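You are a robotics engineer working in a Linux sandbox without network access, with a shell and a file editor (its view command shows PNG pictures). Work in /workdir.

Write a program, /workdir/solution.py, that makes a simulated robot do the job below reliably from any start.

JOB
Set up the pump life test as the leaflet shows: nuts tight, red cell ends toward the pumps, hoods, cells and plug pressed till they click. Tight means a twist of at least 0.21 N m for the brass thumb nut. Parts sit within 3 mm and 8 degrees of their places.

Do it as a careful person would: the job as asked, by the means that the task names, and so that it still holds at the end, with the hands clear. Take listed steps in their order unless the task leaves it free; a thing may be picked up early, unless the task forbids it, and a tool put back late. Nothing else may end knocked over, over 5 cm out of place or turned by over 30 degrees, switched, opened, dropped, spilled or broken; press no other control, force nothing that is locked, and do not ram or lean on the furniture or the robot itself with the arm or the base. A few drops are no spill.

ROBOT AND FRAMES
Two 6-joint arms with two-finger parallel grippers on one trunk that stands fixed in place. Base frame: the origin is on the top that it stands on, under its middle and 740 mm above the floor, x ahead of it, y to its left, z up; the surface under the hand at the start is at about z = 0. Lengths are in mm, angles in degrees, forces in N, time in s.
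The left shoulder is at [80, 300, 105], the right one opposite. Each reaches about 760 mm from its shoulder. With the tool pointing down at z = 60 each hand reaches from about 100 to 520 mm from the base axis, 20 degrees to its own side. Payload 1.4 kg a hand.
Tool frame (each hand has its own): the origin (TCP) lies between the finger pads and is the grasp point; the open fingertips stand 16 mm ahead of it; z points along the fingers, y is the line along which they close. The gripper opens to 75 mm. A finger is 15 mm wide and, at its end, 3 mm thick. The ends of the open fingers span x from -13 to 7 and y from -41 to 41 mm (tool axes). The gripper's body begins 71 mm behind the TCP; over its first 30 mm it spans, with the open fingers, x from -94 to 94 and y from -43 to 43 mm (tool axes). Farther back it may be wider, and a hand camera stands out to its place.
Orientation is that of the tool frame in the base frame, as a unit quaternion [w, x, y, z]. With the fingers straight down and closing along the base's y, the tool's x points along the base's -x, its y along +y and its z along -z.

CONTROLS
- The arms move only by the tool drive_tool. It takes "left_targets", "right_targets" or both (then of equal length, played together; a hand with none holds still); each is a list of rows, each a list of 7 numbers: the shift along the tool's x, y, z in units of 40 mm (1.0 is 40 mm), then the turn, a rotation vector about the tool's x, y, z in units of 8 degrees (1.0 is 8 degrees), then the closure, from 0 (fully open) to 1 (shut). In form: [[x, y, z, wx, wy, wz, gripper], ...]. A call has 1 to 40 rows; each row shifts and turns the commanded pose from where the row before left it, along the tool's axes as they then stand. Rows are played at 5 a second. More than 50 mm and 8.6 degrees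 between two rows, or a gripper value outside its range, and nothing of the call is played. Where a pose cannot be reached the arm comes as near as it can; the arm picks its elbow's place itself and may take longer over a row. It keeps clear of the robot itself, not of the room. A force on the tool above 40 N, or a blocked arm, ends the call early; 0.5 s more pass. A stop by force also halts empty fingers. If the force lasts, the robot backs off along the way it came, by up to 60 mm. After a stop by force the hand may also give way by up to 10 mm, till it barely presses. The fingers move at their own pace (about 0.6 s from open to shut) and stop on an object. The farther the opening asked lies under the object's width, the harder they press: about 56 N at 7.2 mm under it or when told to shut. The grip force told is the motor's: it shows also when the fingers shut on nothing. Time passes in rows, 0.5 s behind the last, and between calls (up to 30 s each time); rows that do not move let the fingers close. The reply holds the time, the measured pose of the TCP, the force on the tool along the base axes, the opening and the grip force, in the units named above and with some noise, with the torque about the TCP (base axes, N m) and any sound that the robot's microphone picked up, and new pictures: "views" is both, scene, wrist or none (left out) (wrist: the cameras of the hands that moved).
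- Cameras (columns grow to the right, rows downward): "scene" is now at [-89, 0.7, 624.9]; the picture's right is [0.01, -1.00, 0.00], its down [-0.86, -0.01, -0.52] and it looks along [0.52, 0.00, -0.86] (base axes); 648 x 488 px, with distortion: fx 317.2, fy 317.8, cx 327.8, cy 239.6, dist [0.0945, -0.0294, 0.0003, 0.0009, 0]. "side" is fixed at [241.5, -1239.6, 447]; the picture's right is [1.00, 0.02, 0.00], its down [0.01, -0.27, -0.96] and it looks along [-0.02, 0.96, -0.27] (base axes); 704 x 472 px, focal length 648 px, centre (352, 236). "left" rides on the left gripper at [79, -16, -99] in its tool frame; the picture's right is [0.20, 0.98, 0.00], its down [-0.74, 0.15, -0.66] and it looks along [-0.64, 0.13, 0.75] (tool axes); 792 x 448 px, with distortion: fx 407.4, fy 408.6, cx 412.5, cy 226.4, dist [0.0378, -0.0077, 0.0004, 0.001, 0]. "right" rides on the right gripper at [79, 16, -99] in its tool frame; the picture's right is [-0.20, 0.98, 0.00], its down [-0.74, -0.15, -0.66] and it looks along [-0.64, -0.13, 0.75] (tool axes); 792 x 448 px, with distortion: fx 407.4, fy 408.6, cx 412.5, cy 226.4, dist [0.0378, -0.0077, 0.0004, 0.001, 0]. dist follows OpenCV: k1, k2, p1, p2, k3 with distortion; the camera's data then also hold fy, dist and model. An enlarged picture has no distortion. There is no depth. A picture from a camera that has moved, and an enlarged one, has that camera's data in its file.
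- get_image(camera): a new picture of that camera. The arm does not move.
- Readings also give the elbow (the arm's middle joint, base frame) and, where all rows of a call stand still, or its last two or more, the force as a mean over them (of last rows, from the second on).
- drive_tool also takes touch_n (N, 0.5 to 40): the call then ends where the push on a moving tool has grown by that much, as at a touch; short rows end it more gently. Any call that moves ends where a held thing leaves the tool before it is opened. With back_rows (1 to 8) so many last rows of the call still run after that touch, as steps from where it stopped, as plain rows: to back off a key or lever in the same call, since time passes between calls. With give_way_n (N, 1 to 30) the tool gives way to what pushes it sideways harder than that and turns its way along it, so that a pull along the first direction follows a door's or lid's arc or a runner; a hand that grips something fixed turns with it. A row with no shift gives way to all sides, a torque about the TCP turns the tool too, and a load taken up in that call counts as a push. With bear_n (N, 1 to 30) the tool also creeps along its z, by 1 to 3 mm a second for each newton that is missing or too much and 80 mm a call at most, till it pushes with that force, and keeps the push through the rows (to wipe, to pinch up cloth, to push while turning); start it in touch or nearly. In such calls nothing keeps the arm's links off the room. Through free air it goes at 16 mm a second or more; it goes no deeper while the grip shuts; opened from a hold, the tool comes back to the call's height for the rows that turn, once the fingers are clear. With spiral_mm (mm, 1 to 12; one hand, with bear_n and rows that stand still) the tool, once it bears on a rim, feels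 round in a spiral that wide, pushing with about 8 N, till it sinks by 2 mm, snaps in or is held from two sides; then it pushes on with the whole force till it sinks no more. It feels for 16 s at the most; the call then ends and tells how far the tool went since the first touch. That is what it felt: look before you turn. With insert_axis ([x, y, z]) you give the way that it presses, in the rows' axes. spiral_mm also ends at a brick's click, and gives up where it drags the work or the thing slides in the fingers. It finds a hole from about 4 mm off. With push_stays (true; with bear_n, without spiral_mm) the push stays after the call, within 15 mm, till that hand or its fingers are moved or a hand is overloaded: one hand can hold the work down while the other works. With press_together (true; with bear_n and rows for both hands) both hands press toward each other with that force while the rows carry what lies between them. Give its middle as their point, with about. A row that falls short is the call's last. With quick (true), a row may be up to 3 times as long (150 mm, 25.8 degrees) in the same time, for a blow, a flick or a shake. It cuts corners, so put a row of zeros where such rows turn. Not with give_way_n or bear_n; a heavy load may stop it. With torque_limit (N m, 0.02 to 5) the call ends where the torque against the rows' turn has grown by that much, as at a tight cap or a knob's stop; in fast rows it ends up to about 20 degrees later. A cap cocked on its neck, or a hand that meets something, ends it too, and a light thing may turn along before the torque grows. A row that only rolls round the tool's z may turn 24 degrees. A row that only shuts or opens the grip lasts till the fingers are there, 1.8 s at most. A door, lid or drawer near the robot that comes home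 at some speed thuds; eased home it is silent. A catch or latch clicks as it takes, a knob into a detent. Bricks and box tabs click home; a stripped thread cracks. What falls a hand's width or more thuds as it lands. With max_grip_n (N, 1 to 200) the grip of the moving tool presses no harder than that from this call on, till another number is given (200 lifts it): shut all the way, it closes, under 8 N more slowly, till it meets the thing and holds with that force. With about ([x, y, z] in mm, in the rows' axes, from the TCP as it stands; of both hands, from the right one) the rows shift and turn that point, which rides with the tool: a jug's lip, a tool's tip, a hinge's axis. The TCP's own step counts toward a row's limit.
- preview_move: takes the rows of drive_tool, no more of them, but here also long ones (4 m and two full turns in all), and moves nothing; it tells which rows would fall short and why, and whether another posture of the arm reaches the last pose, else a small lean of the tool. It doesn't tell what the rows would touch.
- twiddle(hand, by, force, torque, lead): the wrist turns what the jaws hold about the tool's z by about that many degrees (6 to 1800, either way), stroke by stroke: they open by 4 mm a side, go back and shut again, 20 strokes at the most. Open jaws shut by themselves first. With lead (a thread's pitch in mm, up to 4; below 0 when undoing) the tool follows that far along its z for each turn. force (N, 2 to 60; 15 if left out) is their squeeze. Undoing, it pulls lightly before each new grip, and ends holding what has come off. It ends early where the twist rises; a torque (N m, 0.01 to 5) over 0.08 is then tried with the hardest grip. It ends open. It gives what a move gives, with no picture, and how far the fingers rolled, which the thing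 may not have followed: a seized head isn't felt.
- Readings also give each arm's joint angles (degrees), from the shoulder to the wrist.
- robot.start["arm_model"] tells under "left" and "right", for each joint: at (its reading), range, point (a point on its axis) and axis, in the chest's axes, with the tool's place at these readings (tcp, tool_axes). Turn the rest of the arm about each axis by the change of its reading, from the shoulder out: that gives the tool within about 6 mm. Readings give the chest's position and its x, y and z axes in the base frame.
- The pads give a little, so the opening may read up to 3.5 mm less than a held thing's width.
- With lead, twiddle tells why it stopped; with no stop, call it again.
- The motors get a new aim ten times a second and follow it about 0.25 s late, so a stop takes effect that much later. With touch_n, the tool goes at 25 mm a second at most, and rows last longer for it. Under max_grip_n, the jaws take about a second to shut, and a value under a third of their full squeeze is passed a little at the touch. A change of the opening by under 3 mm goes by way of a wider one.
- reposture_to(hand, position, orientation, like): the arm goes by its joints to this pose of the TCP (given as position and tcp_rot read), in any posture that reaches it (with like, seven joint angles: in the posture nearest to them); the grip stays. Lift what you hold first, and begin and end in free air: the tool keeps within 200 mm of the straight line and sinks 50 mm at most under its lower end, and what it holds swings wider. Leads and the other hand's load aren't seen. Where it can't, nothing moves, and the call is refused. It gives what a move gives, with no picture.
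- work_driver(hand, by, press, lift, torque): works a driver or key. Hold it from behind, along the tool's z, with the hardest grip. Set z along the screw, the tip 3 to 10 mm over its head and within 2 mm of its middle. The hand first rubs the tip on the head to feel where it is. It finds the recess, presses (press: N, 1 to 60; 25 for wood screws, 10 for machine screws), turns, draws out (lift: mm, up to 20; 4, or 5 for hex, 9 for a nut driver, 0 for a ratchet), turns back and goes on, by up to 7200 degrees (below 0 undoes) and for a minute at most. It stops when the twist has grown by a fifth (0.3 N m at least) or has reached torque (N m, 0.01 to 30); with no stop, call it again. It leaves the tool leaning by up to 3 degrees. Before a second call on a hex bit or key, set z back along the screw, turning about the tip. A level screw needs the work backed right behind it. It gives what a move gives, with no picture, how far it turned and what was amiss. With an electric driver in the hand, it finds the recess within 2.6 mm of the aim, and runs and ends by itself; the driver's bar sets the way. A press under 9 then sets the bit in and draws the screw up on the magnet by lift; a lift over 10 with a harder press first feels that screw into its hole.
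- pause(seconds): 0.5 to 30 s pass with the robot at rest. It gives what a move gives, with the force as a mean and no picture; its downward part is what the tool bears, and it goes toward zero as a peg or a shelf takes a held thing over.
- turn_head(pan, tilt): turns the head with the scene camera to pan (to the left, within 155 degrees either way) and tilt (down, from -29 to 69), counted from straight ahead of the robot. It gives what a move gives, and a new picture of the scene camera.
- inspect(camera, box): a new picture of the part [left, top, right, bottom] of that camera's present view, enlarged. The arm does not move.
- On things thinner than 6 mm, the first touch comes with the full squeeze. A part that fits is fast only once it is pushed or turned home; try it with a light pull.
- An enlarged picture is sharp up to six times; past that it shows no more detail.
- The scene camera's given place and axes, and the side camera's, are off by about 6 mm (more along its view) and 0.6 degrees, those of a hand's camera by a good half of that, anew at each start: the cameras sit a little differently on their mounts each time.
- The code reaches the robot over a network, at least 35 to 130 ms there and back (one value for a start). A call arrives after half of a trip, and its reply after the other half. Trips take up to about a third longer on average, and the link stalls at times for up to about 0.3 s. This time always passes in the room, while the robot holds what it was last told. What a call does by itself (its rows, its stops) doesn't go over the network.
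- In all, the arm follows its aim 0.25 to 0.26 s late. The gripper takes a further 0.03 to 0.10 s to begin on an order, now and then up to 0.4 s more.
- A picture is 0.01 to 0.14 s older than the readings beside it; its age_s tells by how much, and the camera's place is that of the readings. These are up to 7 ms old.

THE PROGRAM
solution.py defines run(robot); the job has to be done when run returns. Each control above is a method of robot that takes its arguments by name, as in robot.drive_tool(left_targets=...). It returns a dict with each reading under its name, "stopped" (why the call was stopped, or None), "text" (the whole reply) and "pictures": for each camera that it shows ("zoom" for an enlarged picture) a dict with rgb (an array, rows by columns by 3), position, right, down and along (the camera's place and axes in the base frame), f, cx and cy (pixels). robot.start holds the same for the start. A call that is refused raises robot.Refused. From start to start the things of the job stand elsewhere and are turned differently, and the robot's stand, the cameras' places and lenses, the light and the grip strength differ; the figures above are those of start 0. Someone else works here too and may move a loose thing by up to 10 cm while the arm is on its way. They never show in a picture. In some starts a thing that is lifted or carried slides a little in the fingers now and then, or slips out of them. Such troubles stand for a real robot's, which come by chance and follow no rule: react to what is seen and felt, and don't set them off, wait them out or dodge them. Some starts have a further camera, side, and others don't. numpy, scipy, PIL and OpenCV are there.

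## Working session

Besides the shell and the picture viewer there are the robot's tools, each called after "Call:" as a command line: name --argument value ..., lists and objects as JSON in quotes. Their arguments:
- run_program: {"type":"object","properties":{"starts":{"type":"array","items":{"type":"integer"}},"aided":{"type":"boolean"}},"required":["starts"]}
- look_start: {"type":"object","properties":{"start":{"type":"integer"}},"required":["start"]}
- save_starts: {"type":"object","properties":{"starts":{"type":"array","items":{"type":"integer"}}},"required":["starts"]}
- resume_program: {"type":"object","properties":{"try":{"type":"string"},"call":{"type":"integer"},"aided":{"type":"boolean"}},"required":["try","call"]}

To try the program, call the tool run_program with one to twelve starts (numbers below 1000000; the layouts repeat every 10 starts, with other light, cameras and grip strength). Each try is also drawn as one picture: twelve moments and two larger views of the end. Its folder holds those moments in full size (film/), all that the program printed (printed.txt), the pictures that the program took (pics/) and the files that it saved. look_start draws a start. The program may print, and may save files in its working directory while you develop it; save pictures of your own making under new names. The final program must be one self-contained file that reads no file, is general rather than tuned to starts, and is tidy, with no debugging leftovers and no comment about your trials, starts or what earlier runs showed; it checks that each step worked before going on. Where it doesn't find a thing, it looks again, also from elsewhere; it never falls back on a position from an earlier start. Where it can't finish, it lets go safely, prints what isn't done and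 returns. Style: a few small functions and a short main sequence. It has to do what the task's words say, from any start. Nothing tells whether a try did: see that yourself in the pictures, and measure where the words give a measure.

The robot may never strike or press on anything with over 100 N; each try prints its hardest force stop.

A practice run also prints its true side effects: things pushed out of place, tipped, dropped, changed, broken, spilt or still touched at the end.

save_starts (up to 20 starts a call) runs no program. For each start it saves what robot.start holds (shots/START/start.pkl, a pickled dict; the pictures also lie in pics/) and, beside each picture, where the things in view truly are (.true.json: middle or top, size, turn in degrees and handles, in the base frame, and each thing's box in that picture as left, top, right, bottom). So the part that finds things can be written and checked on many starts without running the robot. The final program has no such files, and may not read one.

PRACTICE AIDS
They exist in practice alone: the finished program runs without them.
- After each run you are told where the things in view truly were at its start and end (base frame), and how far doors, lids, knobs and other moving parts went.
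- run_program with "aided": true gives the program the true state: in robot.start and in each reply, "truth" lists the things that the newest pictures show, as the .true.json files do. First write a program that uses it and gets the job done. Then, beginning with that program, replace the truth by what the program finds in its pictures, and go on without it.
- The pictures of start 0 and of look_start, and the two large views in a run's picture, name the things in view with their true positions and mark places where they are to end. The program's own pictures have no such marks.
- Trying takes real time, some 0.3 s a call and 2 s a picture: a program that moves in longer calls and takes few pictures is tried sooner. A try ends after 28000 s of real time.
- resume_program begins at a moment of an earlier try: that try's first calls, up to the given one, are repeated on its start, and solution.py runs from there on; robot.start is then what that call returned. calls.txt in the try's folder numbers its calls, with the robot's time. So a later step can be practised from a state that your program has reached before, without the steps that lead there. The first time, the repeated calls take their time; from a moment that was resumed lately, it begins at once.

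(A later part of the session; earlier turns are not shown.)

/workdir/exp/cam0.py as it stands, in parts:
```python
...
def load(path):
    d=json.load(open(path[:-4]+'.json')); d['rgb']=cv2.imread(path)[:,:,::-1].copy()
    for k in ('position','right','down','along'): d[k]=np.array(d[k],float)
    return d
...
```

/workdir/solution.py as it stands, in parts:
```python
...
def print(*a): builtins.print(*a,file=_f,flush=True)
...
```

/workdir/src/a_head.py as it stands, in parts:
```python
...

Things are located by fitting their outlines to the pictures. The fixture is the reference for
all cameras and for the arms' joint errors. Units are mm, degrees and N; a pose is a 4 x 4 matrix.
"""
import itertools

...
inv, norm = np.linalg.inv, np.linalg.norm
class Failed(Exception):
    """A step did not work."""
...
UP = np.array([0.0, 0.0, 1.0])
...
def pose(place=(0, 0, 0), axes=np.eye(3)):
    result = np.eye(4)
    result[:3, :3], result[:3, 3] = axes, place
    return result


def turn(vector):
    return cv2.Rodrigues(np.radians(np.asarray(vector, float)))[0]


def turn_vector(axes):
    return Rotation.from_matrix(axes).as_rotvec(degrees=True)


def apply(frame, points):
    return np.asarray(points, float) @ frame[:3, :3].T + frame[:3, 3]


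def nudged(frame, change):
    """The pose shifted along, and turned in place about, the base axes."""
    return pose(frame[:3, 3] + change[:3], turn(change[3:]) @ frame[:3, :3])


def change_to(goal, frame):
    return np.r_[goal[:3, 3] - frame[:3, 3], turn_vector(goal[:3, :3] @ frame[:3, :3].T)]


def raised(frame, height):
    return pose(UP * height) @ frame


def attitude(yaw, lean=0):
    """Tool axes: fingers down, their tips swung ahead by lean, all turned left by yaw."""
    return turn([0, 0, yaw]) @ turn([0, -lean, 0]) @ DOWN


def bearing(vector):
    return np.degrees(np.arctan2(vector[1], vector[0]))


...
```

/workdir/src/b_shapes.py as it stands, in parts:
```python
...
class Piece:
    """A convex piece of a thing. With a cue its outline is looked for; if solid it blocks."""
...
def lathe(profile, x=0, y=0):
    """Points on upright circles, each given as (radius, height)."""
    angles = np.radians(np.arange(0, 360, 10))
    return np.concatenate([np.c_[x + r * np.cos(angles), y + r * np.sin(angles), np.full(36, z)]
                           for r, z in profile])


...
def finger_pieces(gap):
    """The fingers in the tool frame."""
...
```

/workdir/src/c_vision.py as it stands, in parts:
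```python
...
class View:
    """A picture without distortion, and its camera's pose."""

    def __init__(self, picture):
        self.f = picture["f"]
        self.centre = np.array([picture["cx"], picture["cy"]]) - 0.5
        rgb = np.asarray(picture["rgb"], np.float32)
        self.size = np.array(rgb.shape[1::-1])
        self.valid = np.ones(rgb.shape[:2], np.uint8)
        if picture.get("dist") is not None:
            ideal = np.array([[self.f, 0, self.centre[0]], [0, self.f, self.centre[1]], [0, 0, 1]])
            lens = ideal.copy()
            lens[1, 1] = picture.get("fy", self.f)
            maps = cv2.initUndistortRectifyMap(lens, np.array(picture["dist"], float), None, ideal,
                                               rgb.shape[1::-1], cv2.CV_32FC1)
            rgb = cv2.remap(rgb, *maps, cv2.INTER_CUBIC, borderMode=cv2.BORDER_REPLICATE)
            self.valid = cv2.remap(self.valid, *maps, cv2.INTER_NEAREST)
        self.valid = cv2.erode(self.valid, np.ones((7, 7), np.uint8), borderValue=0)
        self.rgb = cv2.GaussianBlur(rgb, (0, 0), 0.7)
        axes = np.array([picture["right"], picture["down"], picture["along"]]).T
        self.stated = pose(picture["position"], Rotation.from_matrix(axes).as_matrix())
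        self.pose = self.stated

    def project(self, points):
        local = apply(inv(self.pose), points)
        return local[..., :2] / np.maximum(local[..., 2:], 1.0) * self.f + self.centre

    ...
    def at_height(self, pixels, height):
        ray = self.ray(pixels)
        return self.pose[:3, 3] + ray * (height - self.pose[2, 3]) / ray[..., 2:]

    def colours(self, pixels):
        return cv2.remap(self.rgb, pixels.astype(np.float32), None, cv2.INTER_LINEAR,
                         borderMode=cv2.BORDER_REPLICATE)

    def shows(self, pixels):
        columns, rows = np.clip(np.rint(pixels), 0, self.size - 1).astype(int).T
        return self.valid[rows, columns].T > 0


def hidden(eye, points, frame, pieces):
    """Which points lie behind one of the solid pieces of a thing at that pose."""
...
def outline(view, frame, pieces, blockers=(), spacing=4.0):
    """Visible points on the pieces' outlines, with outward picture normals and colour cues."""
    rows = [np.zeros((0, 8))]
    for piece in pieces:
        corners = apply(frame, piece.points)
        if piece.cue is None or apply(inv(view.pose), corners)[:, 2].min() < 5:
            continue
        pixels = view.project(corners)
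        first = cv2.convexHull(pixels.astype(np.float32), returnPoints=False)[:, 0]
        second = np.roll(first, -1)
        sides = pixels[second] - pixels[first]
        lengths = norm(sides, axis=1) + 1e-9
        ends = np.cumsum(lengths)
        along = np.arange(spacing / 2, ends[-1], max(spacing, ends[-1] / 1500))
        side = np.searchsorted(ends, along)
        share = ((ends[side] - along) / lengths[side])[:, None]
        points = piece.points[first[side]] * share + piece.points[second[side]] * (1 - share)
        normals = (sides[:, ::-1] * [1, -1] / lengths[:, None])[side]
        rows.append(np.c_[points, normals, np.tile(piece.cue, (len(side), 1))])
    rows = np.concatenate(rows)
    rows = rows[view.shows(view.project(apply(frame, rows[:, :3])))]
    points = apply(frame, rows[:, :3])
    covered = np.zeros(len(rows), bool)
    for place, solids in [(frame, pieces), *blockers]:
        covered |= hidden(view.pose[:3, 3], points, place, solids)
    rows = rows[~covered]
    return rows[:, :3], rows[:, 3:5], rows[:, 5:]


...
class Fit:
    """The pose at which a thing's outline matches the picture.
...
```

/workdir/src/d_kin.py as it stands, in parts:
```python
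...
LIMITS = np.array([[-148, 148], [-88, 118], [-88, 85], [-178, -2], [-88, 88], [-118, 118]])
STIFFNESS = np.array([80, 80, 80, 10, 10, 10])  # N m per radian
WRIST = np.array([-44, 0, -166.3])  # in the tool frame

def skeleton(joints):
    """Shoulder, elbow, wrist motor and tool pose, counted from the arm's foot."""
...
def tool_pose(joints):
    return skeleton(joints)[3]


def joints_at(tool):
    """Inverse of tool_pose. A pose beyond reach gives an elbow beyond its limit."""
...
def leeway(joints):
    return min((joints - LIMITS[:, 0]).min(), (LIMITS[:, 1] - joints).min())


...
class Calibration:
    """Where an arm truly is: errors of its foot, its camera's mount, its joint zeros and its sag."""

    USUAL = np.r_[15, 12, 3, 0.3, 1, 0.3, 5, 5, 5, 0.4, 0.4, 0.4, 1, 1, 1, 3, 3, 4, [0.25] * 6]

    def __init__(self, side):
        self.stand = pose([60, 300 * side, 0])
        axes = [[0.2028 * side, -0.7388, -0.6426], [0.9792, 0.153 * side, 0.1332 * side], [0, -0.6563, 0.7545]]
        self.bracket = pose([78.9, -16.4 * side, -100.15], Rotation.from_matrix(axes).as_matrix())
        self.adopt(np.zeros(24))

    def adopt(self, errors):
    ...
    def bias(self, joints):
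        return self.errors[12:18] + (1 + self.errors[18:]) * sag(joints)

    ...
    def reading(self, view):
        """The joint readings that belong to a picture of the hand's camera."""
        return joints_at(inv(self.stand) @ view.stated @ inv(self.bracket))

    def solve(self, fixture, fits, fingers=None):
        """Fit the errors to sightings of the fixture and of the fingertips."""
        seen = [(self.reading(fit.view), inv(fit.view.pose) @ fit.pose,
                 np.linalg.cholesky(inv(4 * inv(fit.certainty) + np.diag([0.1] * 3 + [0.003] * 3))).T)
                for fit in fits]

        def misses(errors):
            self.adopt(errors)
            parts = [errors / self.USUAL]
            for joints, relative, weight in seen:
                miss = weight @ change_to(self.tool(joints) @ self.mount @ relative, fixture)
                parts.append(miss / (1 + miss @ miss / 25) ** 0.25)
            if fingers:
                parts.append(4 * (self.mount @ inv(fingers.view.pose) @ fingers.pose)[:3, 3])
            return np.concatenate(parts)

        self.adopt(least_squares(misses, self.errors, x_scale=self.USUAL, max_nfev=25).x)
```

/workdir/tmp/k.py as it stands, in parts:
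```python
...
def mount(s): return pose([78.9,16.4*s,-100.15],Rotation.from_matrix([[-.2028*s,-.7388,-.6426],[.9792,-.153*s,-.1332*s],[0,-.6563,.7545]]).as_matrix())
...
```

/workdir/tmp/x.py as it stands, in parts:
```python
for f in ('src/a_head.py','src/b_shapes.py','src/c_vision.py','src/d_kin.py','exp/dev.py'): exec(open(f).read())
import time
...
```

```bash
cd /workdir; python3 - <<'E'
s=open('src/d_kin.py').read()
s=s.replace('WRIST = np','BACKLASH = np.array([0.16, 0.03, 0.015, 0, 0.06, 0.03])\nWRIST = np')
s=s.replace('seen = [(self.reading(fit.view), inv','seen = [(fit.view.joints, inv')
s=s.replace('15, 12, 3, 0.3, 1, 0.3,','15, 12, 2, 0.2, 1, 0.3,')
open('src/d_kin.py','w').write(s)
s=open('src/c_vision.py').read()
s=s.replace('''    """A picture without distortion, and its camera's pose."""

    def __init__(self, picture):''','''    """A picture without distortion and colour cast, and its camera's pose."""

    def __init__(self, picture, balance=1.0):''').replace('rgb = np.asarray(picture["rgb"], np.float32)','rgb = (np.asarray(picture["rgb"]) * balance).astype(np.float32)')
s=s.replace('        self.pose = self.stated\n','        self.pose = self.stated\n        self.blockers = []\n')
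s=s.replace('[(frame, pieces), *blockers]','[(frame, pieces), *view.blockers, *blockers]')
open('src/c_vision.py','w').write(s)
E
cat > src/e_arm.py <<'E'
# ---------------------------------------------------------------- arms

# Balls (x, y, z, radius) that cover one finger, from its inner face, and the rest of the hand.
FINGER_BALLS = np.array([(4.5, 1.4, 12.7, 1.7), (-3.2, 1.4, 12.7, 1.7), (4, 2.3, 4, 2.5), (-10, 2, 4, 2.3),
                         (3, 3.2, -6, 3.4), (-18, 2.5, -6, 3), (2, 5, -18, 5.5), (-13, 5, -18, 5.5),
                         (-28, 4, -19, 5), (1, 8, -32, 8.5), (-22, 8, -32, 8.5), (-45, 7, -35, 7),
                         *[(x, 12, -54, 13) for x in range(-82, 0, 20)]])
BODY_BALLS = np.array([*[(x, y, -80, 19) for x in (-6, -42, -76) for y in (-34, 0, 34)],
                       *[(-44, 0, z, 33) for z in (-115, -150, -185)]])
CAMERA_BALLS = np.array([(86, -17, -108, 19), (55, -13, -115, 10), (20, -8, -120, 10)])
WIGGLE = np.array([1.3, 1.7, -1.7, 1.3, -1.2, 1.2])  # swung to and fro, it frees the joints of friction


def distances(balls, solids):
    """For each ball the distance to the table or the nearest solid, 30 mm at the most."""
    result = np.minimum(balls[:, 2] - balls[:, 3], 30)
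    for frame, pieces in solids:
        local = (balls[:, :3] - frame[:3, 3]) @ frame[:3, :3]
        for piece in pieces:
            near = np.flatnonzero(norm(local - piece.middle, axis=1) < piece.radius + balls[:, 3] + 30)
            if piece.faces is not None and len(near):
                apart = (local[near] @ piece.faces[:, :3].T + piece.faces[:, 3]).max(1) - balls[near, 3]
                result[near] = np.minimum(result[near], apart)
    return result


def effort(first, second):
    """How many rows the move between two postures takes at travelling speed."""
    change = change_to(tool_pose(second), tool_pose(first))
    return max(norm(change[:3]) / 36, norm(change[3:]) / 7.5, abs(second - first).max() / 14)


def paced(path):
    """Postures, one a row, that follow a path of postures and start and end gently."""
    fine = np.concatenate([np.linspace(a, b, 2 + int(2 * effort(a, b))) for a, b in zip(path, path[1:])])
    done = np.cumsum([0] + [effort(a, b) + 1e-6 for a, b in zip(fine, fine[1:])])
    steps = np.r_[0.5, np.ones(max(0, int(np.ceil(done[-1] - 1)))), 0.5]
    marks = np.cumsum(steps) / steps.sum() * done[-1]
    return list(np.stack([np.interp(marks, done, joint) for joint in fine.T], 1))


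class Arm:
    """One arm. Poses given to it and told by it are true ones, in the frame of the bench."""

    def __init__(self, robot, bench, name):
        self.robot, self.bench, self.name = robot, bench, name
        self.side = 1 if name == "left" else -1
        self.model = Calibration(self.side)
        self.balance = 1.0
        self.drift = np.eye(4)  # what the last look at the fixture adds to the model
        self.opening = 75.0
        self.load, self.hold = None, None  # the part in the fingers, and its pose in the tool frame
        self.joints, self.slack, self.clicks = np.zeros(6), np.zeros(6), 0
        self.read(robot.start)
        self.aim = self.joints

    @property
    def hand(self):
        return self.drift @ self.model.tool(self.joints + self.slack)

    def joints_for(self, hand):
        return self.model.joints(inv(self.drift) @ hand)

    def track(self, joints):
        self.slack = np.clip(self.slack - (joints - self.joints), -BACKLASH, BACKLASH)
        self.joints = joints

    def read(self, reply):
        w, *xyz = reply[f"{self.name}_tcp_rot"]
        tool = pose(reply[f"{self.name}_position"], Rotation.from_quat([*xyz, w]).as_matrix())
        self.track(joints_at(inv(self.model.stand) @ tool))
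        self.gap, self.squeeze = reply[f"{self.name}_finger_gap"], reply[f"{self.name}_finger_force"]
        self.force = np.array(reply[f"{self.name}_ft_force"])
        self.torque = np.array(reply[f"{self.name}_ft_torque"])
        self.clicks += "click" in reply["text"]
        note_reply(self, reply)  #DEV

    def play(self, postures, **options):
        """Drive the aim through these postures, one a row. Tells why it stopped early, if it did."""
        for first in range(0, len(postures), 40):
            rows = []
            for joints in postures[first:first + 40]:
                step = inv(tool_pose(self.aim)) @ tool_pose(joints)
                rows.append(np.r_[step[:3, 3] / 40, turn_vector(step[:3, :3]) / 8, 1 - self.opening / 75].tolist())
                self.aim = joints
            reply = self.robot.drive_tool(**{f"{self.name}_targets": rows}, **options)
            self.read(reply)
            stop = reply["stopped"] or next((key for key in reply if "out of reach" in key), None)
            if stop:
                self.aim = self.joints
                return stop
        return None

    def move(self, postures, **options):
        stop = self.play(postures, **options)
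        if self.load and self.gap < self.load.width - 6:
            self.load = None
            raise Failed("a part slipped out of the fingers")
        if stop:
            raise Failed(f"the {self.name} arm was stopped: {stop}")

    def set_fingers(self, opening, force=200):
        self.opening = float(np.clip(opening, 0, 75))
        self.play([self.aim] * (1 if opening else 3), max_grip_n=force)

    def balls(self, joints, gap, bulk=None):
        """Balls that cover the hand in that posture, and the points of its load."""
        finger = FINGER_BALLS + [0, gap / 2, 0, 0]
        balls = np.r_[finger, finger * [1, -1, 1, 1], BODY_BALLS, CAMERA_BALLS * [1, self.side, 1, 1]]
        if bulk is not None:
            balls = np.r_[balls, np.c_[bulk, np.zeros(len(bulk))]]
        shoulder, elbow, motor, tool = skeleton(joints + self.model.bias(joints))
        balls = np.r_[np.c_[apply(tool, balls[:, :3]), balls[:, 3]], [[*motor, 45]]]
        share = np.clip((balls[:, :3] - shoulder) @ (elbow - shoulder) / 264 ** 2, 0, 1)[:, None]
        from_upper_arm = norm(balls[:, :3] - shoulder - share * (elbow - shoulder), axis=1) - balls[:, 3] - 45
        return np.c_[apply(self.model.foot, balls[:, :3]), balls[:, 3]], from_upper_arm

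    def room(self, postures, gap, solids, bulk=None):
        """The free distance round each ball of the hand: one row for each posture."""
        balls, own = zip(*(self.balls(joints, gap, bulk) for joints in postures))
        return np.minimum(distances(np.concatenate(balls), solids).reshape(len(own), -1), own)

    def leaning(self, hand):
        """The posture for a hand pose, with the fingers swung outward as far as reach demands."""
        outward = turn(UP * self.model.joints(hand)[0]) @ [0, -1, 0]
        postures = (self.model.joints(nudged(hand, np.r_[0, 0, 0, outward * lean])) for lean in range(0, 60, 2))
        return next((joints for joints in postures if leeway(joints) > 1), None)

    def routes(self, target):
        """Ways from the present posture to another: the direct one, then ever higher arches."""
        yield [self.aim, target]
        ends = [self.model.tool(joints) for joints in (self.aim, target)]
        for top in np.arange(min(end[2, 3] for end in ends) + 20, 330, 20):
            up, down = ([self.leaning(raised(end, rise)) for rise in np.arange(top - end[2, 3], 0, -20)[::-1]]
                        for end in ends)
            if all(joints is not None for joints in up + down):
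                yield [self.aim, *up, *down[::-1], target]

    def travel(self, target):
        """Go to a posture by the lowest way that keeps hand and load clear of everything."""
        bulk = apply(self.hold, self.load.kind.bulk) if self.load else None
        gap, solids = max(self.gap, self.opening), self.bench.solids()
        best, widest = None, -10.0
        for route in self.routes(target):
            rows = [self.aim, *paced(route)]
            fine = np.concatenate([np.linspace(a, b, 3, endpoint=False) for a, b in zip(rows, rows[1:])])
            room = self.room([*fine, target], gap, solids, bulk).min(1)
            index = np.arange(len(room))
            wanted = np.minimum(14, np.minimum(room[0] - 1 + index / 2, room[-1] - 1 + index[::-1] / 2))
            spare = (room - wanted).min()
            if spare > widest and (room >= np.minimum(wanted, 1)).all():
                best, widest = rows[1:], spare
            if spare >= 0:
                break
        if best is None:
            raise Failed(f"the {self.name} arm has no free way")
        note("travel", target, "rows", len(best), "spare", widest)  #DEV
        self.drift = np.eye(4)
        self.move(best)

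    def line(self, goal, step):
        start = self.drift @ self.model.tool(self.aim)
        change = change_to(goal, start)
        count = int(max(norm(change[:3]) / step, norm(change[3:]) / 6)) + 1
        postures = [self.joints_for(nudged(start, change * (k + 1) / count)) for k in range(count)]
        if min(map(leeway, postures)) < -1:
            raise Failed(f"the {self.name} arm cannot reach that far")
        return [np.clip(joints, *LIMITS.T) for joints in postures]

    def glide(self, goal, step=12):
        """Move along a straight line, by so many mm a row."""
        self.move(self.line(goal, step))

    def settle(self, goal, tolerance=1.2):
        """Move along a straight line and swing out at its end, till the hand reads as there."""
        for _ in range(4):
            postures = self.line(goal, 15)
            reach = np.minimum(abs(WIGGLE), abs(LIMITS.T - postures[-1]).min(0)) * np.sign(WIGGLE)
            self.move(postures + [postures[-1] + reach * (-1) ** k * k / 9 for k in range(9, -1, -1)])
            self.slack = np.zeros(6)
            miss = change_to(goal, self.hand)
            note("settle", goal[:3, 3], "miss", miss)  #DEV
            if norm(miss[:3] * [1, 1, 0.7]) < tolerance and norm(miss[3:]) < 1:
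                break
            self.aim = self.joints

    def look(self):
        """A picture of the hand's camera."""
        view = View(self.robot.get_image(camera=self.name)["pictures"][self.name], self.balance)
        self.track(self.model.reading(view))
        view.joints = self.joints + self.slack
        note_view(view, self)  #DEV
        return self.placed(view)

    def placed(self, view):
        hand = self.drift @ self.model.tool(view.joints)
        _, rims, roots = finger_pieces(self.gap)
        view.pose, view.blockers = hand @ self.model.mount, [(hand, rims + roots)]
        return view

    def sight_fixture(self, view, widely=False):
        self.placed(view)
        rolls, depths, reach = ((-8, -4, 0, 4, 8), (-12, 0, 12), 80) if widely else ((0,), (0,), 25)
        guesses = [view.pose @ pose(UP * depth, turn(UP * roll)) @ inv(view.pose) @ self.bench.fixture
                   for roll in rolls for depth in depths]
        fits = [Fit(view, guess, FIXTURE, [20, 20, 20, 4, 4, 4], reach) for guess in guesses]
        return max((fit for fit in fits if fit.support > 0.58 and fit.count > 250),
                   key=lambda fit: fit.support, default=None)

    def vantage(self, point, yaw, lean, height):
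        """The posture in which the camera faces a point, with the fingers at that height."""
        axes = attitude(yaw, lean)
        eye, sight = axes @ self.model.mount[:3, 3], axes @ [-0.47, 0.1 * self.side, 0.88]
        return self.leaning(pose(point - sight * (point[2] - height - eye[2]) / sight[2] - eye, axes))

    def calibrate(self):
        """Look at the fixture from several postures and work out the arm's errors."""
        views, fits = [], []
        for y, yaw, lean, height in ((70, 10, 0, 130), (90, 75, 20, 135), (60, 95, 0, 135), (0, 50, 25, 130),
                                     (-40, 35, 5, 130), (-30, -10, 15, 110), (40, -30, 10, 110), (50, 20, 25, 70)):
            self.travel(self.vantage(apply(self.bench.fixture, [0, y * self.side, 12]),
                                     -yaw * self.side, lean, height))
            self.play([self.aim])
            views.append(self.look())
            fit = (fits and self.sight_fixture(views[-1])) or self.sight_fixture(views[-1], widely=True)
            if fit:
                fits.append(fit)
                self.model.solve(self.bench.fixture, fits)
        fits = [fit for fit in map(self.sight_fixture, views) if fit]
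        if len(fits) < 4:
            raise Failed(f"the {self.name} hand's camera does not find the fixture")
        self.balance = colour_balance(fits)
        blend = copy.copy(views[0])
        blend.rgb, blend.pose, blend.blockers = np.mean([view.rgb for view in views], 0), self.model.mount, []
        tips, _, roots = finger_pieces(self.gap)
        fingers = max((Fit(blend, pose(blend.pose[:3, 2] * depth), tips + roots, [6, 6, 6, 0.3, 0.3, 0.3], 45)
                       for depth in (-6, 0, 6)), key=lambda fit: fit.support)
        self.model.solve(self.bench.fixture, fits, fingers if fingers.support > 0.6 else None)
        note("calibrated", self.name, np.array([f.support for f in fits]), fingers.support, fingers.pose[:3, 3], self.model.errors, self.balance)  #DEV

    def park(self):
        """Swing out to the side, out of the other arm's way and of the head camera's view."""
        posture = np.array([30.0 * self.side, -10, 0, -15, 0, 0])
        if abs(self.aim - posture).max() > 2:
            self.travel(posture)


E
sed -i 's/^import itertools/import copy\nimport itertools/' src/a_head.py
cat > src/dev_log.py <<'E'
import pickle, time, traceback
np.set_printoptions(precision=2, suppress=True, linewidth=250)
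_LOG = open('log.txt', 'w'); _VIEWS = open('views.pkl', 'wb'); _S = dict(calls=0, t=0, t0=time.time())
def note(*a):
    print('[%d %.0fs %.0fr]' % (_S['calls'], _S['t'], time.time() - _S['t0']), *[round(float(x), 2) if isinstance(x, (float, np.floating)) else x for x in a], file=_LOG, flush=True)
def note_reply(arm, r):
    _S['t'] = r.get('time_s', 0)
    extra = {k: v for k, v in r.items() if not k.startswith(('left_', 'right_', 'chest', 'head', 'time_s', 'text', 'pictures', 'arm_model', 'truth')) and 'joints allow' not in k and v is not None}
    if extra: note('   REPLY', extra, 'F', arm.force, 'M', arm.torque, 'gap', arm.gap)
    elif norm(arm.force) > 12: note('   force', arm.force)
_PENDING = []
def flush_views():
    for n, v, e in _PENDING: pickle.dump(dict(call=n, pose=v.pose, stated=v.stated, **e), _VIEWS)
    _VIEWS.flush(); _PENDING.clear()
def note_view(view, o):
    flush_views(); b = getattr(o, 'bench', o); view.call = _S['calls']
    _PENDING.append((_S['calls'], view, dict(balance=o.balance, name=getattr(o, 'name', 'zoom'), gap=getattr(o, 'gap', None), mount=o.model.mount if hasattr(o, 'model') else None, fixture=getattr(b, 'fixture', None),
        hold=getattr(o, 'hold', None), load=o.load.kind.name if getattr(o, 'load', None) else None, parts=[(p.kind.name, p.pose) for p in getattr(b, 'parts', [])])))
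class _Counting:
    def __init__(s, r): s._r = r; s.start = r.start; s.Refused = r.Refused
    def __getattr__(s, n):
        f = getattr(s._r, n)
        def g(**k):
            _S['calls'] += 1
            return f(**k)
        return g
_run = run
def run(robot):
    try: _run(_Counting(robot))
    finally: flush_views(); note('END')
E
cat > tools/build.py <<'E'
#!/usr/bin/env python3
import sys, glob
# build.py [final] [extra.py ...]
args=sys.argv[1:]; final='final' in args
s=''.join(open(f).read() for f in sorted(glob.glob('/workdir/src/[a-z]_*.py')))
if final: s=''.join(l for l in s.splitlines(True) if '#DEV' not in l).rstrip()+'\n'
else: s+=''.join(open(a).read() for a in args)+open('/workdir/src/dev_log.py').read()
compile(s,'solution.py','exec'); open('/workdir/solution.py','w').write(s); print(len(s.splitlines()),'lines')
E
chmod +x tools/build.py
cat > src/f_bench.py <<'E'
# ---------------------------------------------------------------- the bench

def blobs(view, mask, height):
    """Place at that height, and area in square mm, of each patch of a mask."""
    mask = cv2.morphologyEx(mask.astype(np.uint8) * view.valid, cv2.MORPH_OPEN, np.ones((2, 2), np.uint8))
    _, _, stats, middles = cv2.connectedComponentsWithStats(mask)
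    places = view.at_height(middles[1:], height)
    depths = apply(inv(view.pose), places)[:, 2]
    return [(place, count * (depth / view.f) ** 2)
            for place, count, depth in zip(places, stats[1:, cv2.CC_STAT_AREA], depths) if depth > 0]


def is_red(r, g, b):
    return (r > 2.3 * g) & (r > 2 * b) & (r > 50) & (g - b < 0.13 * r)


def colour_balance(fits):
    """Gains that make the fixture's plate a medium grey."""
    spots = box((-50, -30, -10, 70), (-100, -50, 0, 50, 100), [12])
    seen = []
    for fit in fits:
        points = apply(fit.pose, spots)
        pixels = fit.view.project(points)
        free = fit.view.shows(pixels)
        for frame, pieces in [(fit.pose, FIXTURE), *fit.view.blockers]:
            free &= ~hidden(fit.view.pose[:3, 3], points, frame, pieces)
        seen += list(fit.view.colours(pixels[None])[0][free])
    return 120 / np.median(seen, 0)


def level(frame, height=0):
    """The pose set flat, at that height."""
    return pose([*frame[:2, 3], height], turn(UP * bearing(frame[:3, 0])))


class Bench:
    """What stands where on the table, and the head camera that watches it."""

    def __init__(self, robot):
        self.robot = robot
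        self.overview = View(robot.start["pictures"]["scene"])
        self.balance, self.correction = 1.0, np.eye(4)
        self.fixture, self.parts = None, []
        feet = [Piece(lathe([(55, 0), (55, 150)], 60, y)) for y in (300, -300)]
        mast = Piece(np.r_[lathe([(60, 0)], 0, 0), lathe([(30, 400)], -80, 0)])
        self.furniture = [(pose(), [*feet, mast])]

    def solids(self, *without):
        return self.furniture + [(part.pose, part.kind.pieces) for part in self.parts if part not in without]

    def look(self, middle, radius):
        """An enlarged picture of the head camera round a point."""
        pixels = self.overview.project(apply(inv(self.correction), lathe([(radius, 0)]) + middle))
        low, high = np.maximum(pixels.min(0), 0), np.minimum(pixels.max(0), self.overview.size)
        reply = self.robot.inspect(camera="scene", box=[int(v) for v in (*low, *high)])
        view = View(reply["pictures"]["zoom"], self.balance)
        view.pose = self.correction @ view.stated
        note_view(view, self)  #DEV
        return view

    def fit_fixture(self, view):
        """The best match of the fixture to any four red terminals in a row."""
        reds = np.array([place for place, area in blobs(view, is_red(*cv2.split(view.rgb)), 26) if 120 < area < 700])
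        fits = []
        for left, right in itertools.permutations(reds, 2):
            row = np.linspace(left, right, 4)
            if (left[1] > right[1] and abs(norm(left - right) - 150) < 12
                    and norm(row[:, None] - reds, axis=2).min(1).max() < 6):
                guess = pose(row.mean(0), turn(UP * (bearing(left - right) - 90))) @ pose([5, 0, -26])
                fits.append(Fit(view, guess, FIXTURE, [15, 15, 15, 1.5, 1.5, 2], 15))
        return max((fit for fit in fits if fit.support > 0.45), key=lambda fit: fit.support, default=None)

    def find_fixture(self):
        """Find the fixture, and by it the error in the head camera's place."""
        for middle in ([300, 0, 0], [300, 150, 0], [300, -150, 0]):
            rough = self.fit_fixture(self.look(middle, 270))
            fit = rough and self.fit_fixture(self.look(rough.pose[:3, 3], 170))
            if fit:
                self.fixture = level(fit.pose)
                self.correction = self.fixture @ inv(fit.pose)
                self.balance = colour_balance([fit])
                self.furniture.append((self.fixture, FIXTURE))
                note("fixture", fit.support, change_to(fit.pose, np.eye(4)), self.balance)  #DEV
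                return
        raise Failed("the fixture was not found")


E
cat > exp/survey.py <<'E'
def run(robot):
    bench=Bench(robot); bench.find_fixture(); F=bench.fixture
    bench.furniture.append((F,[Piece(box((60,160),(200,300),(0,100))),Piece(np.r_[box((215,400),(-150,300),[0]),box([400],(-150,300),[265])])]))
    L,R=Arm(robot,bench,'left'),Arm(robot,bench,'right')
    for a in (L,R):
        a.move(paced([a.aim]+[a.leaning(raised(a.hand,h)) for h in (15,30,50,70)])); a.park()
    for y in (200,-200): bench.look([290,y,0],245)
    bench.look(apply(F,[160,0,20]),170)
    for a in (L,R):
        a.calibrate()
        # does the swing centre the backlash?
        for k in range(4):
            g=pose(apply(F,[0,(50-k%2*60)*a.side,70]),attitude(-30*a.side,22)); a.travel(a.model.joints(g)); a.settle(g)
            f=a.sight_fixture(a.look()); note('after settle',f and change_to(f.pose,F))
        pts=[([80,220,50],-20),([80,280,50],20),([140,220,50],-50),([160,0,15],-80),([160,60,15],-50)] if a is L else [([140,-215,13],0),([140,-300,13],0),([140,-260,13],70),([160,0,15],80)]
        pts=[(apply(F,p),y) for p,y in pts]
        pts+=[(np.array([x,y*a.side,15]),-yaw*a.side) for x,y,yaw in ((300,300,0),(290,200,20),(170,160,50),(160,270,70))]
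        for p,yaw in pts:
            for lean,d in ((22,50),(5,70)):
                for dd in (0,20,40,60):
                    q=a.leaning(pose(p+UP*(d+dd),attitude(yaw,lean))@pose([0,0,-20]))
                    if q is not None and a.room([q],75,bench.solids()).min()>10: break
                else: continue
                bench.furniture.append((pose(),[Piece(box((0,400),(-400,400),(0,55)))]))
                try: a.travel(q); a.play([a.aim]); a.look()
                except Failed as e: note(e)
                bench.furniture.pop()
        a.park()
E
tools/build.py exp/survey.py
```

```text
804 lines
```

Call:
run_program --starts '[0,1,4,8,16,23]'

```text
start 0: the program ran to its end; ended at 210 s after 183 calls; force stops 0; side effects: none; picture: runs/007_start0/film.png
truly, at the start (base frame, mm): clamp bar middle [470.0, -3.0, 20.0], turned -89.0 degrees; contact socket middle [166.0, 268.0, 13.0], turned -88.0 degrees; green-banded pump middle [390.0, 275.0, 55.0], turned -90.0 degrees; contact socket middle [151.0, 137.0, 13.0], turned -119.0 degrees; green-banded pump middle [450.0, 275.0, 55.0], turned -20.0 degrees; contact socket middle [300.0, 299.0, 13.0], turned -96.0 degrees; green-banded pump middle [390.0, 215.0, 55.0], turned 50.0 degrees; contact socket middle [294.0, 186.0, 13.0], turned -80.0 degrees; green-banded pump middle [450.0, 215.0, 55.0], turned 120.0 degrees; blue battery cell middle [450.0, -198.0, 13.0], turned -90.0 degrees; mist hood middle [119.0, -139.0, 25.0], turned -59.0 degrees; blue battery cell middle [450.0, -244.0, 13.0], turned 90.0 degrees; mist hood middle [174.0, -175.0, 25.0], turned -73.0 degrees; blue battery cell middle [450.0, -290.0, 13.0], turned 90.0 degrees; mist hood middle [288.0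, -196.0, 25.0], turned -112.0 degrees; blue battery cell middle [450.0, -336.0, 13.0], turned -90.0 degrees
truly, at the end (base frame, mm): clamp bar middle [470.0, -3.0, 20.0], turned -89.0 degrees; contact socket middle [166.0, 268.0, 13.0], turned -88.0 degrees; green-banded pump middle [390.0, 275.0, 55.0], turned -90.0 degrees; contact socket middle [151.0, 137.0, 13.0], turned -119.0 degrees; green-banded pump middle [450.0, 275.0, 55.0], turned -20.0 degrees; contact socket middle [300.0, 299.0, 13.0], turned -96.0 degrees; green-banded pump middle [390.0, 215.0, 55.0], turned 50.0 degrees; contact socket middle [294.0, 186.0, 13.0], turned -80.0 degrees; green-banded pump middle [450.0, 215.0, 55.0], turned 120.0 degrees; blue battery cell middle [450.0, -198.0, 13.0], turned -90.0 degrees; mist hood middle [119.0, -139.0, 25.0], turned -59.0 degrees; blue battery cell middle [450.0, -244.0, 13.0], turned 90.0 degrees; mist hood middle [174.0, -175.0, 25.0], turned -73.0 degrees; blue battery cell middle [450.0, -290.0, 13.0], turned 90.0 degrees; mist hood middle [288.0, -196.0, 25.0], turned -112.0 degrees; blue battery cell middle [450.0, -336.0, 13.0], turned -90.0 degrees

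start 1: the program ran to its end; ended at 209 s after 184 calls; force stops 0; side effects: none; picture: runs/007_start1/film.png
truly, at the start (base frame, mm): clamp bar middle [420.0, 45.0, 20.0], turned -90.0 degrees; contact socket middle [137.0, 330.0, 13.0], turned -82.0 degrees; green-banded pump middle [340.0, 325.0, 55.0], turned -90.0 degrees; contact socket middle [131.0, 213.0, 13.0], turned -100.0 degrees; green-banded pump middle [400.0, 325.0, 55.0], turned -20.0 degrees; contact socket middle [194.0, 246.0, 13.0], turned -68.0 degrees; green-banded pump middle [340.0, 265.0, 55.0], turned 50.0 degrees; contact socket middle [267.0, 269.0, 13.0], turned -95.0 degrees; green-banded pump middle [400.0, 265.0, 55.0], turned 120.0 degrees; blue battery cell middle [400.0, -148.0, 13.0], turned -90.0 degrees; mist hood middle [148.0, -124.0, 25.0], turned -82.0 degrees; blue battery cell middle [400.0, -194.0, 13.0], turned 90.0 degrees; mist hood middle [151.0, -254.0, 25.0], turned -53.0 degrees; blue battery cell middle [403.0, -255.0, 13.0], turned 90.0 degrees; mist hood middle [154.0, -180.0, 25.0], turned -86.0 degrees; blue battery cell middle [400.0, -286.0, 13.0], turned -90.0 degrees
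truly, at the end (base frame, mm): clamp bar middle [420.0, 45.0, 20.0], turned -90.0 degrees; contact socket middle [137.0, 330.0, 13.0], turned -82.0 degrees; green-banded pump middle [340.0, 325.0, 55.0], turned -90.0 degrees; contact socket middle [131.0, 213.0, 13.0], turned -100.0 degrees; green-banded pump middle [400.0, 325.0, 55.0], turned -20.0 degrees; contact socket middle [194.0, 246.0, 13.0], turned -68.0 degrees; green-banded pump middle [340.0, 265.0, 55.0], turned 50.0 degrees; contact socket middle [267.0, 269.0, 13.0], turned -95.0 degrees; green-banded pump middle [400.0, 265.0, 55.0], turned 120.0 degrees; blue battery cell middle [400.0, -148.0, 13.0], turned -90.0 degrees; mist hood middle [148.0, -124.0, 25.0], turned -82.0 degrees; blue battery cell middle [400.0, -194.0, 13.0], turned 90.0 degrees; mist hood middle [151.0, -254.0, 25.0], turned -53.0 degrees; blue battery cell middle [403.0, -255.0, 13.0], turned 90.0 degrees; mist hood middle [154.0, -180.0, 25.0], turned -86.0 degrees; blue battery cell middle [400.0, -286.0, 13.0], turned -90.0 degrees

start 4: the program ran to its end; ended at 196 s after 182 calls; force stops 0; side effects: none; picture: runs/007_start4/film.png
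truly, at the start (base frame, mm): clamp bar middle [420.0, 45.0, 20.0], turned -90.0 degrees; contact socket middle [200.0, 329.0, 13.0], turned -85.0 degrees; green-banded pump middle [340.0, 325.0, 55.0], turned -90.0 degrees; contact socket middle [115.0, 199.0, 13.0], turned -104.0 degrees; green-banded pump middle [400.0, 325.0, 55.0], turned -20.0 degrees; contact socket middle [198.0, 267.0, 13.0], turned -125.0 degrees; green-banded pump middle [340.0, 265.0, 55.0], turned 50.0 degrees; contact socket middle [273.0, 301.0, 13.0], turned -91.0 degrees; green-banded pump middle [400.0, 265.0, 55.0], turned 120.0 degrees; blue battery cell middle [400.0, -148.0, 13.0], turned -90.0 degrees; mist hood middle [104.0, -43.0, 25.0], turned -104.0 degrees; blue battery cell middle [400.0, -194.0, 13.0], turned 90.0 degrees; mist hood middle [90.0, -123.0, 25.0], turned -95.0 degrees; blue battery cell middle [400.0, -240.0, 13.0], turned 90.0 degrees; mist hood middle [181.0, -149.0, 25.0], turned -62.0 degrees; blue battery cell middle [399.0, -286.0, 13.0], turned -91.0 degrees
truly, at the end (base frame, mm): clamp bar middle [420.0, 45.0, 20.0], turned -90.0 degrees; contact socket middle [200.0, 329.0, 13.0], turned -85.0 degrees; green-banded pump middle [340.0, 325.0, 55.0], turned -90.0 degrees; contact socket middle [115.0, 199.0, 13.0], turned -104.0 degrees; green-banded pump middle [400.0, 325.0, 55.0], turned -20.0 degrees; contact socket middle [198.0, 267.0, 13.0], turned -125.0 degrees; green-banded pump middle [340.0, 265.0, 55.0], turned 50.0 degrees; contact socket middle [273.0, 301.0, 13.0], turned -91.0 degrees; green-banded pump middle [400.0, 265.0, 55.0], turned 120.0 degrees; blue battery cell middle [400.0, -148.0, 13.0], turned -90.0 degrees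; mist hood middle [104.0, -43.0, 25.0], turned -104.0 degrees; blue battery cell middle [400.0, -194.0, 13.0], turned 90.0 degrees; mist hood middle [90.0, -123.0, 25.0], turned -95.0 degrees; blue battery cell middle [400.0, -240.0, 13.0], turned 90.0 degrees; mist hood middle [181.0, -149.0, 25.0], turned -62.0 degrees; blue battery cell middle [399.0, -286.0, 13.0], turned -91.0 degrees

start 8: the program ran to its end; ended at 202 s after 183 calls; force stops 0; side effects: none; picture: runs/007_start8/film.png
truly, at the start (base frame, mm): clamp bar middle [470.0, -5.0, 20.0], turned -90.0 degrees; contact socket middle [150.0, 264.0, 13.0], turned -109.0 degrees; green-banded pump middle [390.0, 275.0, 55.0], turned -90.0 degrees; contact socket middle [219.0, 189.0, 13.0], turned -82.0 degrees; green-banded pump middle [450.0, 275.0, 55.0], turned -20.0 degrees; contact socket middle [293.0, 276.0, 13.0], turned -98.0 degrees; green-banded pump middle [390.0, 215.0, 55.0], turned 50.0 degrees; contact socket middle [321.0, 211.0, 13.0], turned -77.0 degrees; green-banded pump middle [450.0, 215.0, 55.0], turned 120.0 degrees; blue battery cell middle [450.0, -198.0, 13.0], turned -90.0 degrees; mist hood middle [198.0, -207.0, 25.0], turned -117.0 degrees; blue battery cell middle [450.0, -244.0, 13.0], turned 90.0 degrees; mist hood middle [345.0, -325.0, 25.0], turned -62.0 degrees; blue battery cell middle [450.0, -290.0, 13.0], turned 90.0 degrees; mist hood middle [272.0, -223.0, 25.0], turned -97.0 degrees; blue battery cell middle [450.0, -336.0, 13.0], turned -90.0 degrees
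truly, at the end (base frame, mm): clamp bar middle [470.0, -5.0, 20.0], turned -90.0 degrees; contact socket middle [150.0, 264.0, 13.0], turned -109.0 degrees; green-banded pump middle [390.0, 275.0, 55.0], turned -90.0 degrees; contact socket middle [219.0, 189.0, 13.0], turned -82.0 degrees; green-banded pump middle [450.0, 275.0, 55.0], turned -20.0 degrees; contact socket middle [293.0, 276.0, 13.0], turned -98.0 degrees; green-banded pump middle [390.0, 215.0, 55.0], turned 50.0 degrees; contact socket middle [321.0, 211.0, 13.0], turned -77.0 degrees; green-banded pump middle [450.0, 215.0, 55.0], turned 120.0 degrees; blue battery cell middle [450.0, -198.0, 13.0], turned -90.0 degrees; mist hood middle [198.0, -207.0, 25.0], turned -117.0 degrees; blue battery cell middle [450.0, -244.0, 13.0], turned 90.0 degrees; mist hood middle [345.0, -325.0, 25.0], turned -62.0 degrees; blue battery cell middle [450.0, -290.0, 13.0], turned 90.0 degrees; mist hood middle [272.0, -223.0, 25.0], turned -97.0 degrees; blue battery cell middle [450.0, -336.0, 13.0], turned -90.0 degrees

start 16: the program ran to its end; ended at 207 s after 185 calls; force stops 0; side effects: none; picture: runs/007_start16/film.png
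truly, at the start (base frame, mm): clamp bar middle [470.0, -5.0, 20.0], turned -90.0 degrees; contact socket middle [165.0, 239.0, 13.0], turned -95.0 degrees; green-banded pump middle [390.0, 275.0, 55.0], turned -90.0 degrees; contact socket middle [115.0, 79.0, 13.0], turned -99.0 degrees; green-banded pump middle [450.0, 275.0, 55.0], turned -20.0 degrees; contact socket middle [234.0, 282.0, 13.0], turned -62.0 degrees; green-banded pump middle [390.0, 215.0, 55.0], turned 50.0 degrees; contact socket middle [260.0, 195.0, 13.0], turned -126.0 degrees; green-banded pump middle [450.0, 215.0, 55.0], turned 120.0 degrees; blue battery cell middle [450.0, -198.0, 13.0], turned -90.0 degrees; mist hood middle [163.0, -139.0, 25.0], turned -107.0 degrees; blue battery cell middle [450.0, -244.0, 13.0], turned 90.0 degrees; mist hood middle [119.0, -206.0, 25.0], turned -96.0 degrees; blue battery cell middle [450.0, -305.0, 13.0], turned 90.0 degrees; mist hood middle [238.0, -231.0, 25.0], turned -85.0 degrees; blue battery cell middle [450.0, -336.0, 13.0], turned -90.0 degrees
truly, at the end (base frame, mm): clamp bar middle [470.0, -5.0, 20.0], turned -90.0 degrees; contact socket middle [165.0, 239.0, 13.0], turned -95.0 degrees; green-banded pump middle [390.0, 275.0, 55.0], turned -90.0 degrees; contact socket middle [115.0, 79.0, 13.0], turned -99.0 degrees; green-banded pump middle [450.0, 275.0, 55.0], turned -20.0 degrees; contact socket middle [234.0, 282.0, 13.0], turned -62.0 degrees; green-banded pump middle [390.0, 215.0, 55.0], turned 50.0 degrees; contact socket middle [260.0, 195.0, 13.0], turned -126.0 degrees; green-banded pump middle [450.0, 215.0, 55.0], turned 120.0 degrees; blue battery cell middle [450.0, -198.0, 13.0], turned -90.0 degrees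; mist hood middle [163.0, -139.0, 25.0], turned -107.0 degrees; blue battery cell middle [450.0, -244.0, 13.0], turned 90.0 degrees; mist hood middle [119.0, -206.0, 25.0], turned -96.0 degrees; blue battery cell middle [450.0, -305.0, 13.0], turned 90.0 degrees; mist hood middle [238.0, -231.0, 25.0], turned -85.0 degrees; blue battery cell middle [450.0, -336.0, 13.0], turned -90.0 degrees

start 23: the program ran to its end; ended at 194 s after 182 calls; force stops 0; side effects: none; picture: runs/007_start23/film.png
truly, at the start (base frame, mm): clamp bar middle [473.0, -3.0, 20.0], turned -90.0 degrees; contact socket middle [155.0, 184.0, 13.0], turned -80.0 degrees; green-banded pump middle [390.0, 275.0, 55.0], turned -90.0 degrees; contact socket middle [154.0, 97.0, 13.0], turned -81.0 degrees; green-banded pump middle [450.0, 275.0, 55.0], turned -20.0 degrees; contact socket middle [196.0, 301.0, 13.0], turned -113.0 degrees; green-banded pump middle [390.0, 215.0, 55.0], turned 50.0 degrees; contact socket middle [236.0, 228.0, 13.0], turned -100.0 degrees; green-banded pump middle [450.0, 215.0, 55.0], turned 120.0 degrees; blue battery cell middle [450.0, -198.0, 13.0], turned -90.0 degrees; mist hood middle [155.0, -158.0, 25.0], turned -51.0 degrees; blue battery cell middle [437.0, -259.0, 13.0], turned 89.0 degrees; mist hood middle [245.0, -293.0, 25.0], turned -64.0 degrees; blue battery cell middle [450.0, -290.0, 13.0], turned 90.0 degrees; mist hood middle [378.0, -214.0, 25.0], turned -86.0 degrees; blue battery cell middle [450.0, -336.0, 13.0], turned -90.0 degrees
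truly, at the end (base frame, mm): clamp bar middle [473.0, -3.0, 20.0], turned -90.0 degrees; contact socket middle [155.0, 184.0, 13.0], turned -80.0 degrees; green-banded pump middle [390.0, 275.0, 55.0], turned -90.0 degrees; contact socket middle [154.0, 97.0, 13.0], turned -81.0 degrees; green-banded pump middle [450.0, 275.0, 55.0], turned -20.0 degrees; contact socket middle [196.0, 301.0, 13.0], turned -113.0 degrees; green-banded pump middle [390.0, 215.0, 55.0], turned 50.0 degrees; contact socket middle [236.0, 228.0, 13.0], turned -100.0 degrees; green-banded pump middle [450.0, 215.0, 55.0], turned 120.0 degrees; blue battery cell middle [450.0, -198.0, 13.0], turned -90.0 degrees; mist hood middle [155.0, -158.0, 25.0], turned -51.0 degrees; blue battery cell middle [437.0, -259.0, 13.0], turned 89.0 degrees; mist hood middle [245.0, -293.0, 25.0], turned -64.0 degrees; blue battery cell middle [450.0, -290.0, 13.0], turned 90.0 degrees; mist hood middle [378.0, -214.0, 25.0], turned -86.0 degrees; blue battery cell middle [450.0, -336.0, 13.0], turned -90.0 degrees
```

```bash
cd /workdir; grep -hv 'travel\|miss' runs/007_start{0,4}/log.txt | cut -c1-330; grep -h 'fixture\|REPLY\|force\|END\|arm' runs/007_start{1,8,16,23}/log.txt | cut -c1-300; ls runs/007_start0/pics | grep png | tr '\n' ' '
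```

```text
[2 0s 3r] fixture 0.85 [310.31  -2.5  -11.83   0.22   0.48   0.06] [0.93 0.93 0.94]
[33 35s 59r] calibrated left [0.89 0.84 0.9  0.91 0.9  0.83 0.89 0.84] 0.99 [-0.1   0.17  0.01] [ 0.89 -0.58 -1.94  0.12 -0.65  0.   -3.46 -1.54  3.39 -0.43 -0.   -0.01  0.02  0.05 -0.26  0.21 -0.03 -5.5  -0.    0.1  -0.01 -0.05  0.14  0.  ] [1.   1.03 1.05]
[37 43s 68r] after settle [ 0.16  0.27 -0.04  0.07  0.04  0.06]
[40 48s 74r] after settle [-0.29  0.09 -0.24  0.14 -0.05  0.03]
[43 52s 79r] after settle [-0.04  0.26 -0.28  0.09  0.01  0.08]
[47 59s 88r] after settle [-0.45  0.07 -0.09  0.12 -0.07  0.03]
[123 139s 210r] calibrated right [0.9  0.85 0.91 0.88 0.91 0.87 0.92 0.84] 0.97 [-0.   -0.04  0.67] [-4.17  1.45 -2.86 -0.08 -0.93 -0.01 -0.5  -0.81 -0.07 -0.11 -0.12  0.04 -0.06  0.39 -0.7  -0.99  0.22 -0.97  0.    0.12 -0.02 -0.01  0.09  0.  ] [0.95 0.98 0.99]
[127 148s 219r] after settle [-0.2   0.04  0.13 -0.11  0.04 -0.04]
[131 155s 227r] after settle [-0.67  0.46  0.1  -0.09  0.02 -0.01]
[134 159s 232r] after settle [-0.28  0.37  0.12 -0.08  0.03  0.02]
[137 163s 237r] after settle [-0.35  0.04 -0.15 -0.1   0.03 -0.06]
[183 210s 300r] END
[2 0s 2r] fixture 0.82 [257.69  38.94  -5.79  -0.18   0.57   0.15] [1.14 1.07 1.01]
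[33 33s 59r] calibrated left [0.88 0.86 0.91 0.86 0.87 0.83 0.86 0.83] 0.98 [ 0.07  0.05 -0.02] [12.3  -9.21 -3.19  0.06 -0.82 -0.04  1.66  0.88  2.6   0.38 -0.31 -0.04 -0.46 -0.09  0.38  2.78  2.26  0.47 -0.    0.1  -0.   -0.    0.15  0.  ] [1.27 1.2  1.13]
[36 38s 65r] after settle [-0.4  -0.   -0.29  0.06 -0.02  0.03]
[40 45s 73r] after settle [-0.55  0.05 -0.07  0.02  0.05  0.04]
[43 49s 78r] after settle [ 0.33  0.47  0.13 -0.04 -0.02  0.18]
[47 56s 88r] after settle [-0.59 -0.13  0.09  0.02  0.01  0.06]
[123 132s 211r] calibrated right [0.89 0.84 0.89 0.84 0.87 0.87 0.91 0.84] 1.0 [-0.14 -0.21 -0.31] [  1.24 -10.12  -1.8   -0.22  -1.05  -0.02   0.3    2.37   2.41   0.47  -0.09   0.12  -0.16   0.54  -0.21   0.24   0.97  -3.92   0.    -0.01   0.01   0.01   0.19   0.  ] [1.06 0.96 0.88]
[127 140s 220r] after settle [-0.53  0.15 -0.   -0.1  -0.04  0.05]
[130 144s 224r] after settle [-0.31 -0.23  0.06 -0.1  -0.09  0.02]
[133 149s 230r] after settle [ 0.01 -0.23 -0.   -0.12 -0.11 -0.05]
[136 153s 234r] after settle [-0.15 -0.22 -0.06 -0.06 -0.07 -0.05]
[182 196s 293r] END
[2 0s 3r] fixture 0.86 [263.7   42.3   -1.26   0.38  -0.25  -0.15] [0.83 0.81 0.83]
[184 209s 301r] END
[2 0s 3r] fixture 0.89 [308.55   1.9    0.68  -0.05   0.03   0.55] [0.73 0.79 0.84]
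[183 202s 291r] END
[2 0s 3r] fixture 0.79 [312.54   6.19  -2.43   0.39  -0.55   0.17] [0.78 0.8  0.8 ]
[185 207s 281r] END
[2 0s 3r] fixture 0.79 [312.16  -6.34 -11.71  -0.1    0.07   0.75] [0.84 0.84 0.89]
[182 194s 271r] END
000_left.png 000_right.png 000_scene.png 000_side.png 001_zoom.png 002_zoom.png 008_zoom.png 009_zoom.png 010_zoom.png 014_left.png 018_left.png 021_left.png 025_left.png 028_left.png 032_left.png 035_left.png 039_left.png 044_left.png 048_left.png 051_left.png 057_left.png 060_left.png 064_left.png 067_left.png 071_left.png 074_left.png 078_left.png 081_left.png 085_left.png 088_left.png 092_left.png 095_left.png 099_left.png 102_left.png 106_left.png 109_left.png 113_left.png 116_left.png 121_right.png 125_right.png 128_right.png 132_right.png 135_right.png 139_right.png 142_right.png 145_right.png 150_right.png 155_right.png 158_right.png 162_right.png 165_right.png 169_right.png 172_right.png 175_right.png 178_right.png 182_right.png 185_right.png 188_right.png 192_right.png 195_right.png 198_right.png 201_right.png 205_right.png 208_right.png 211_right.png 
```

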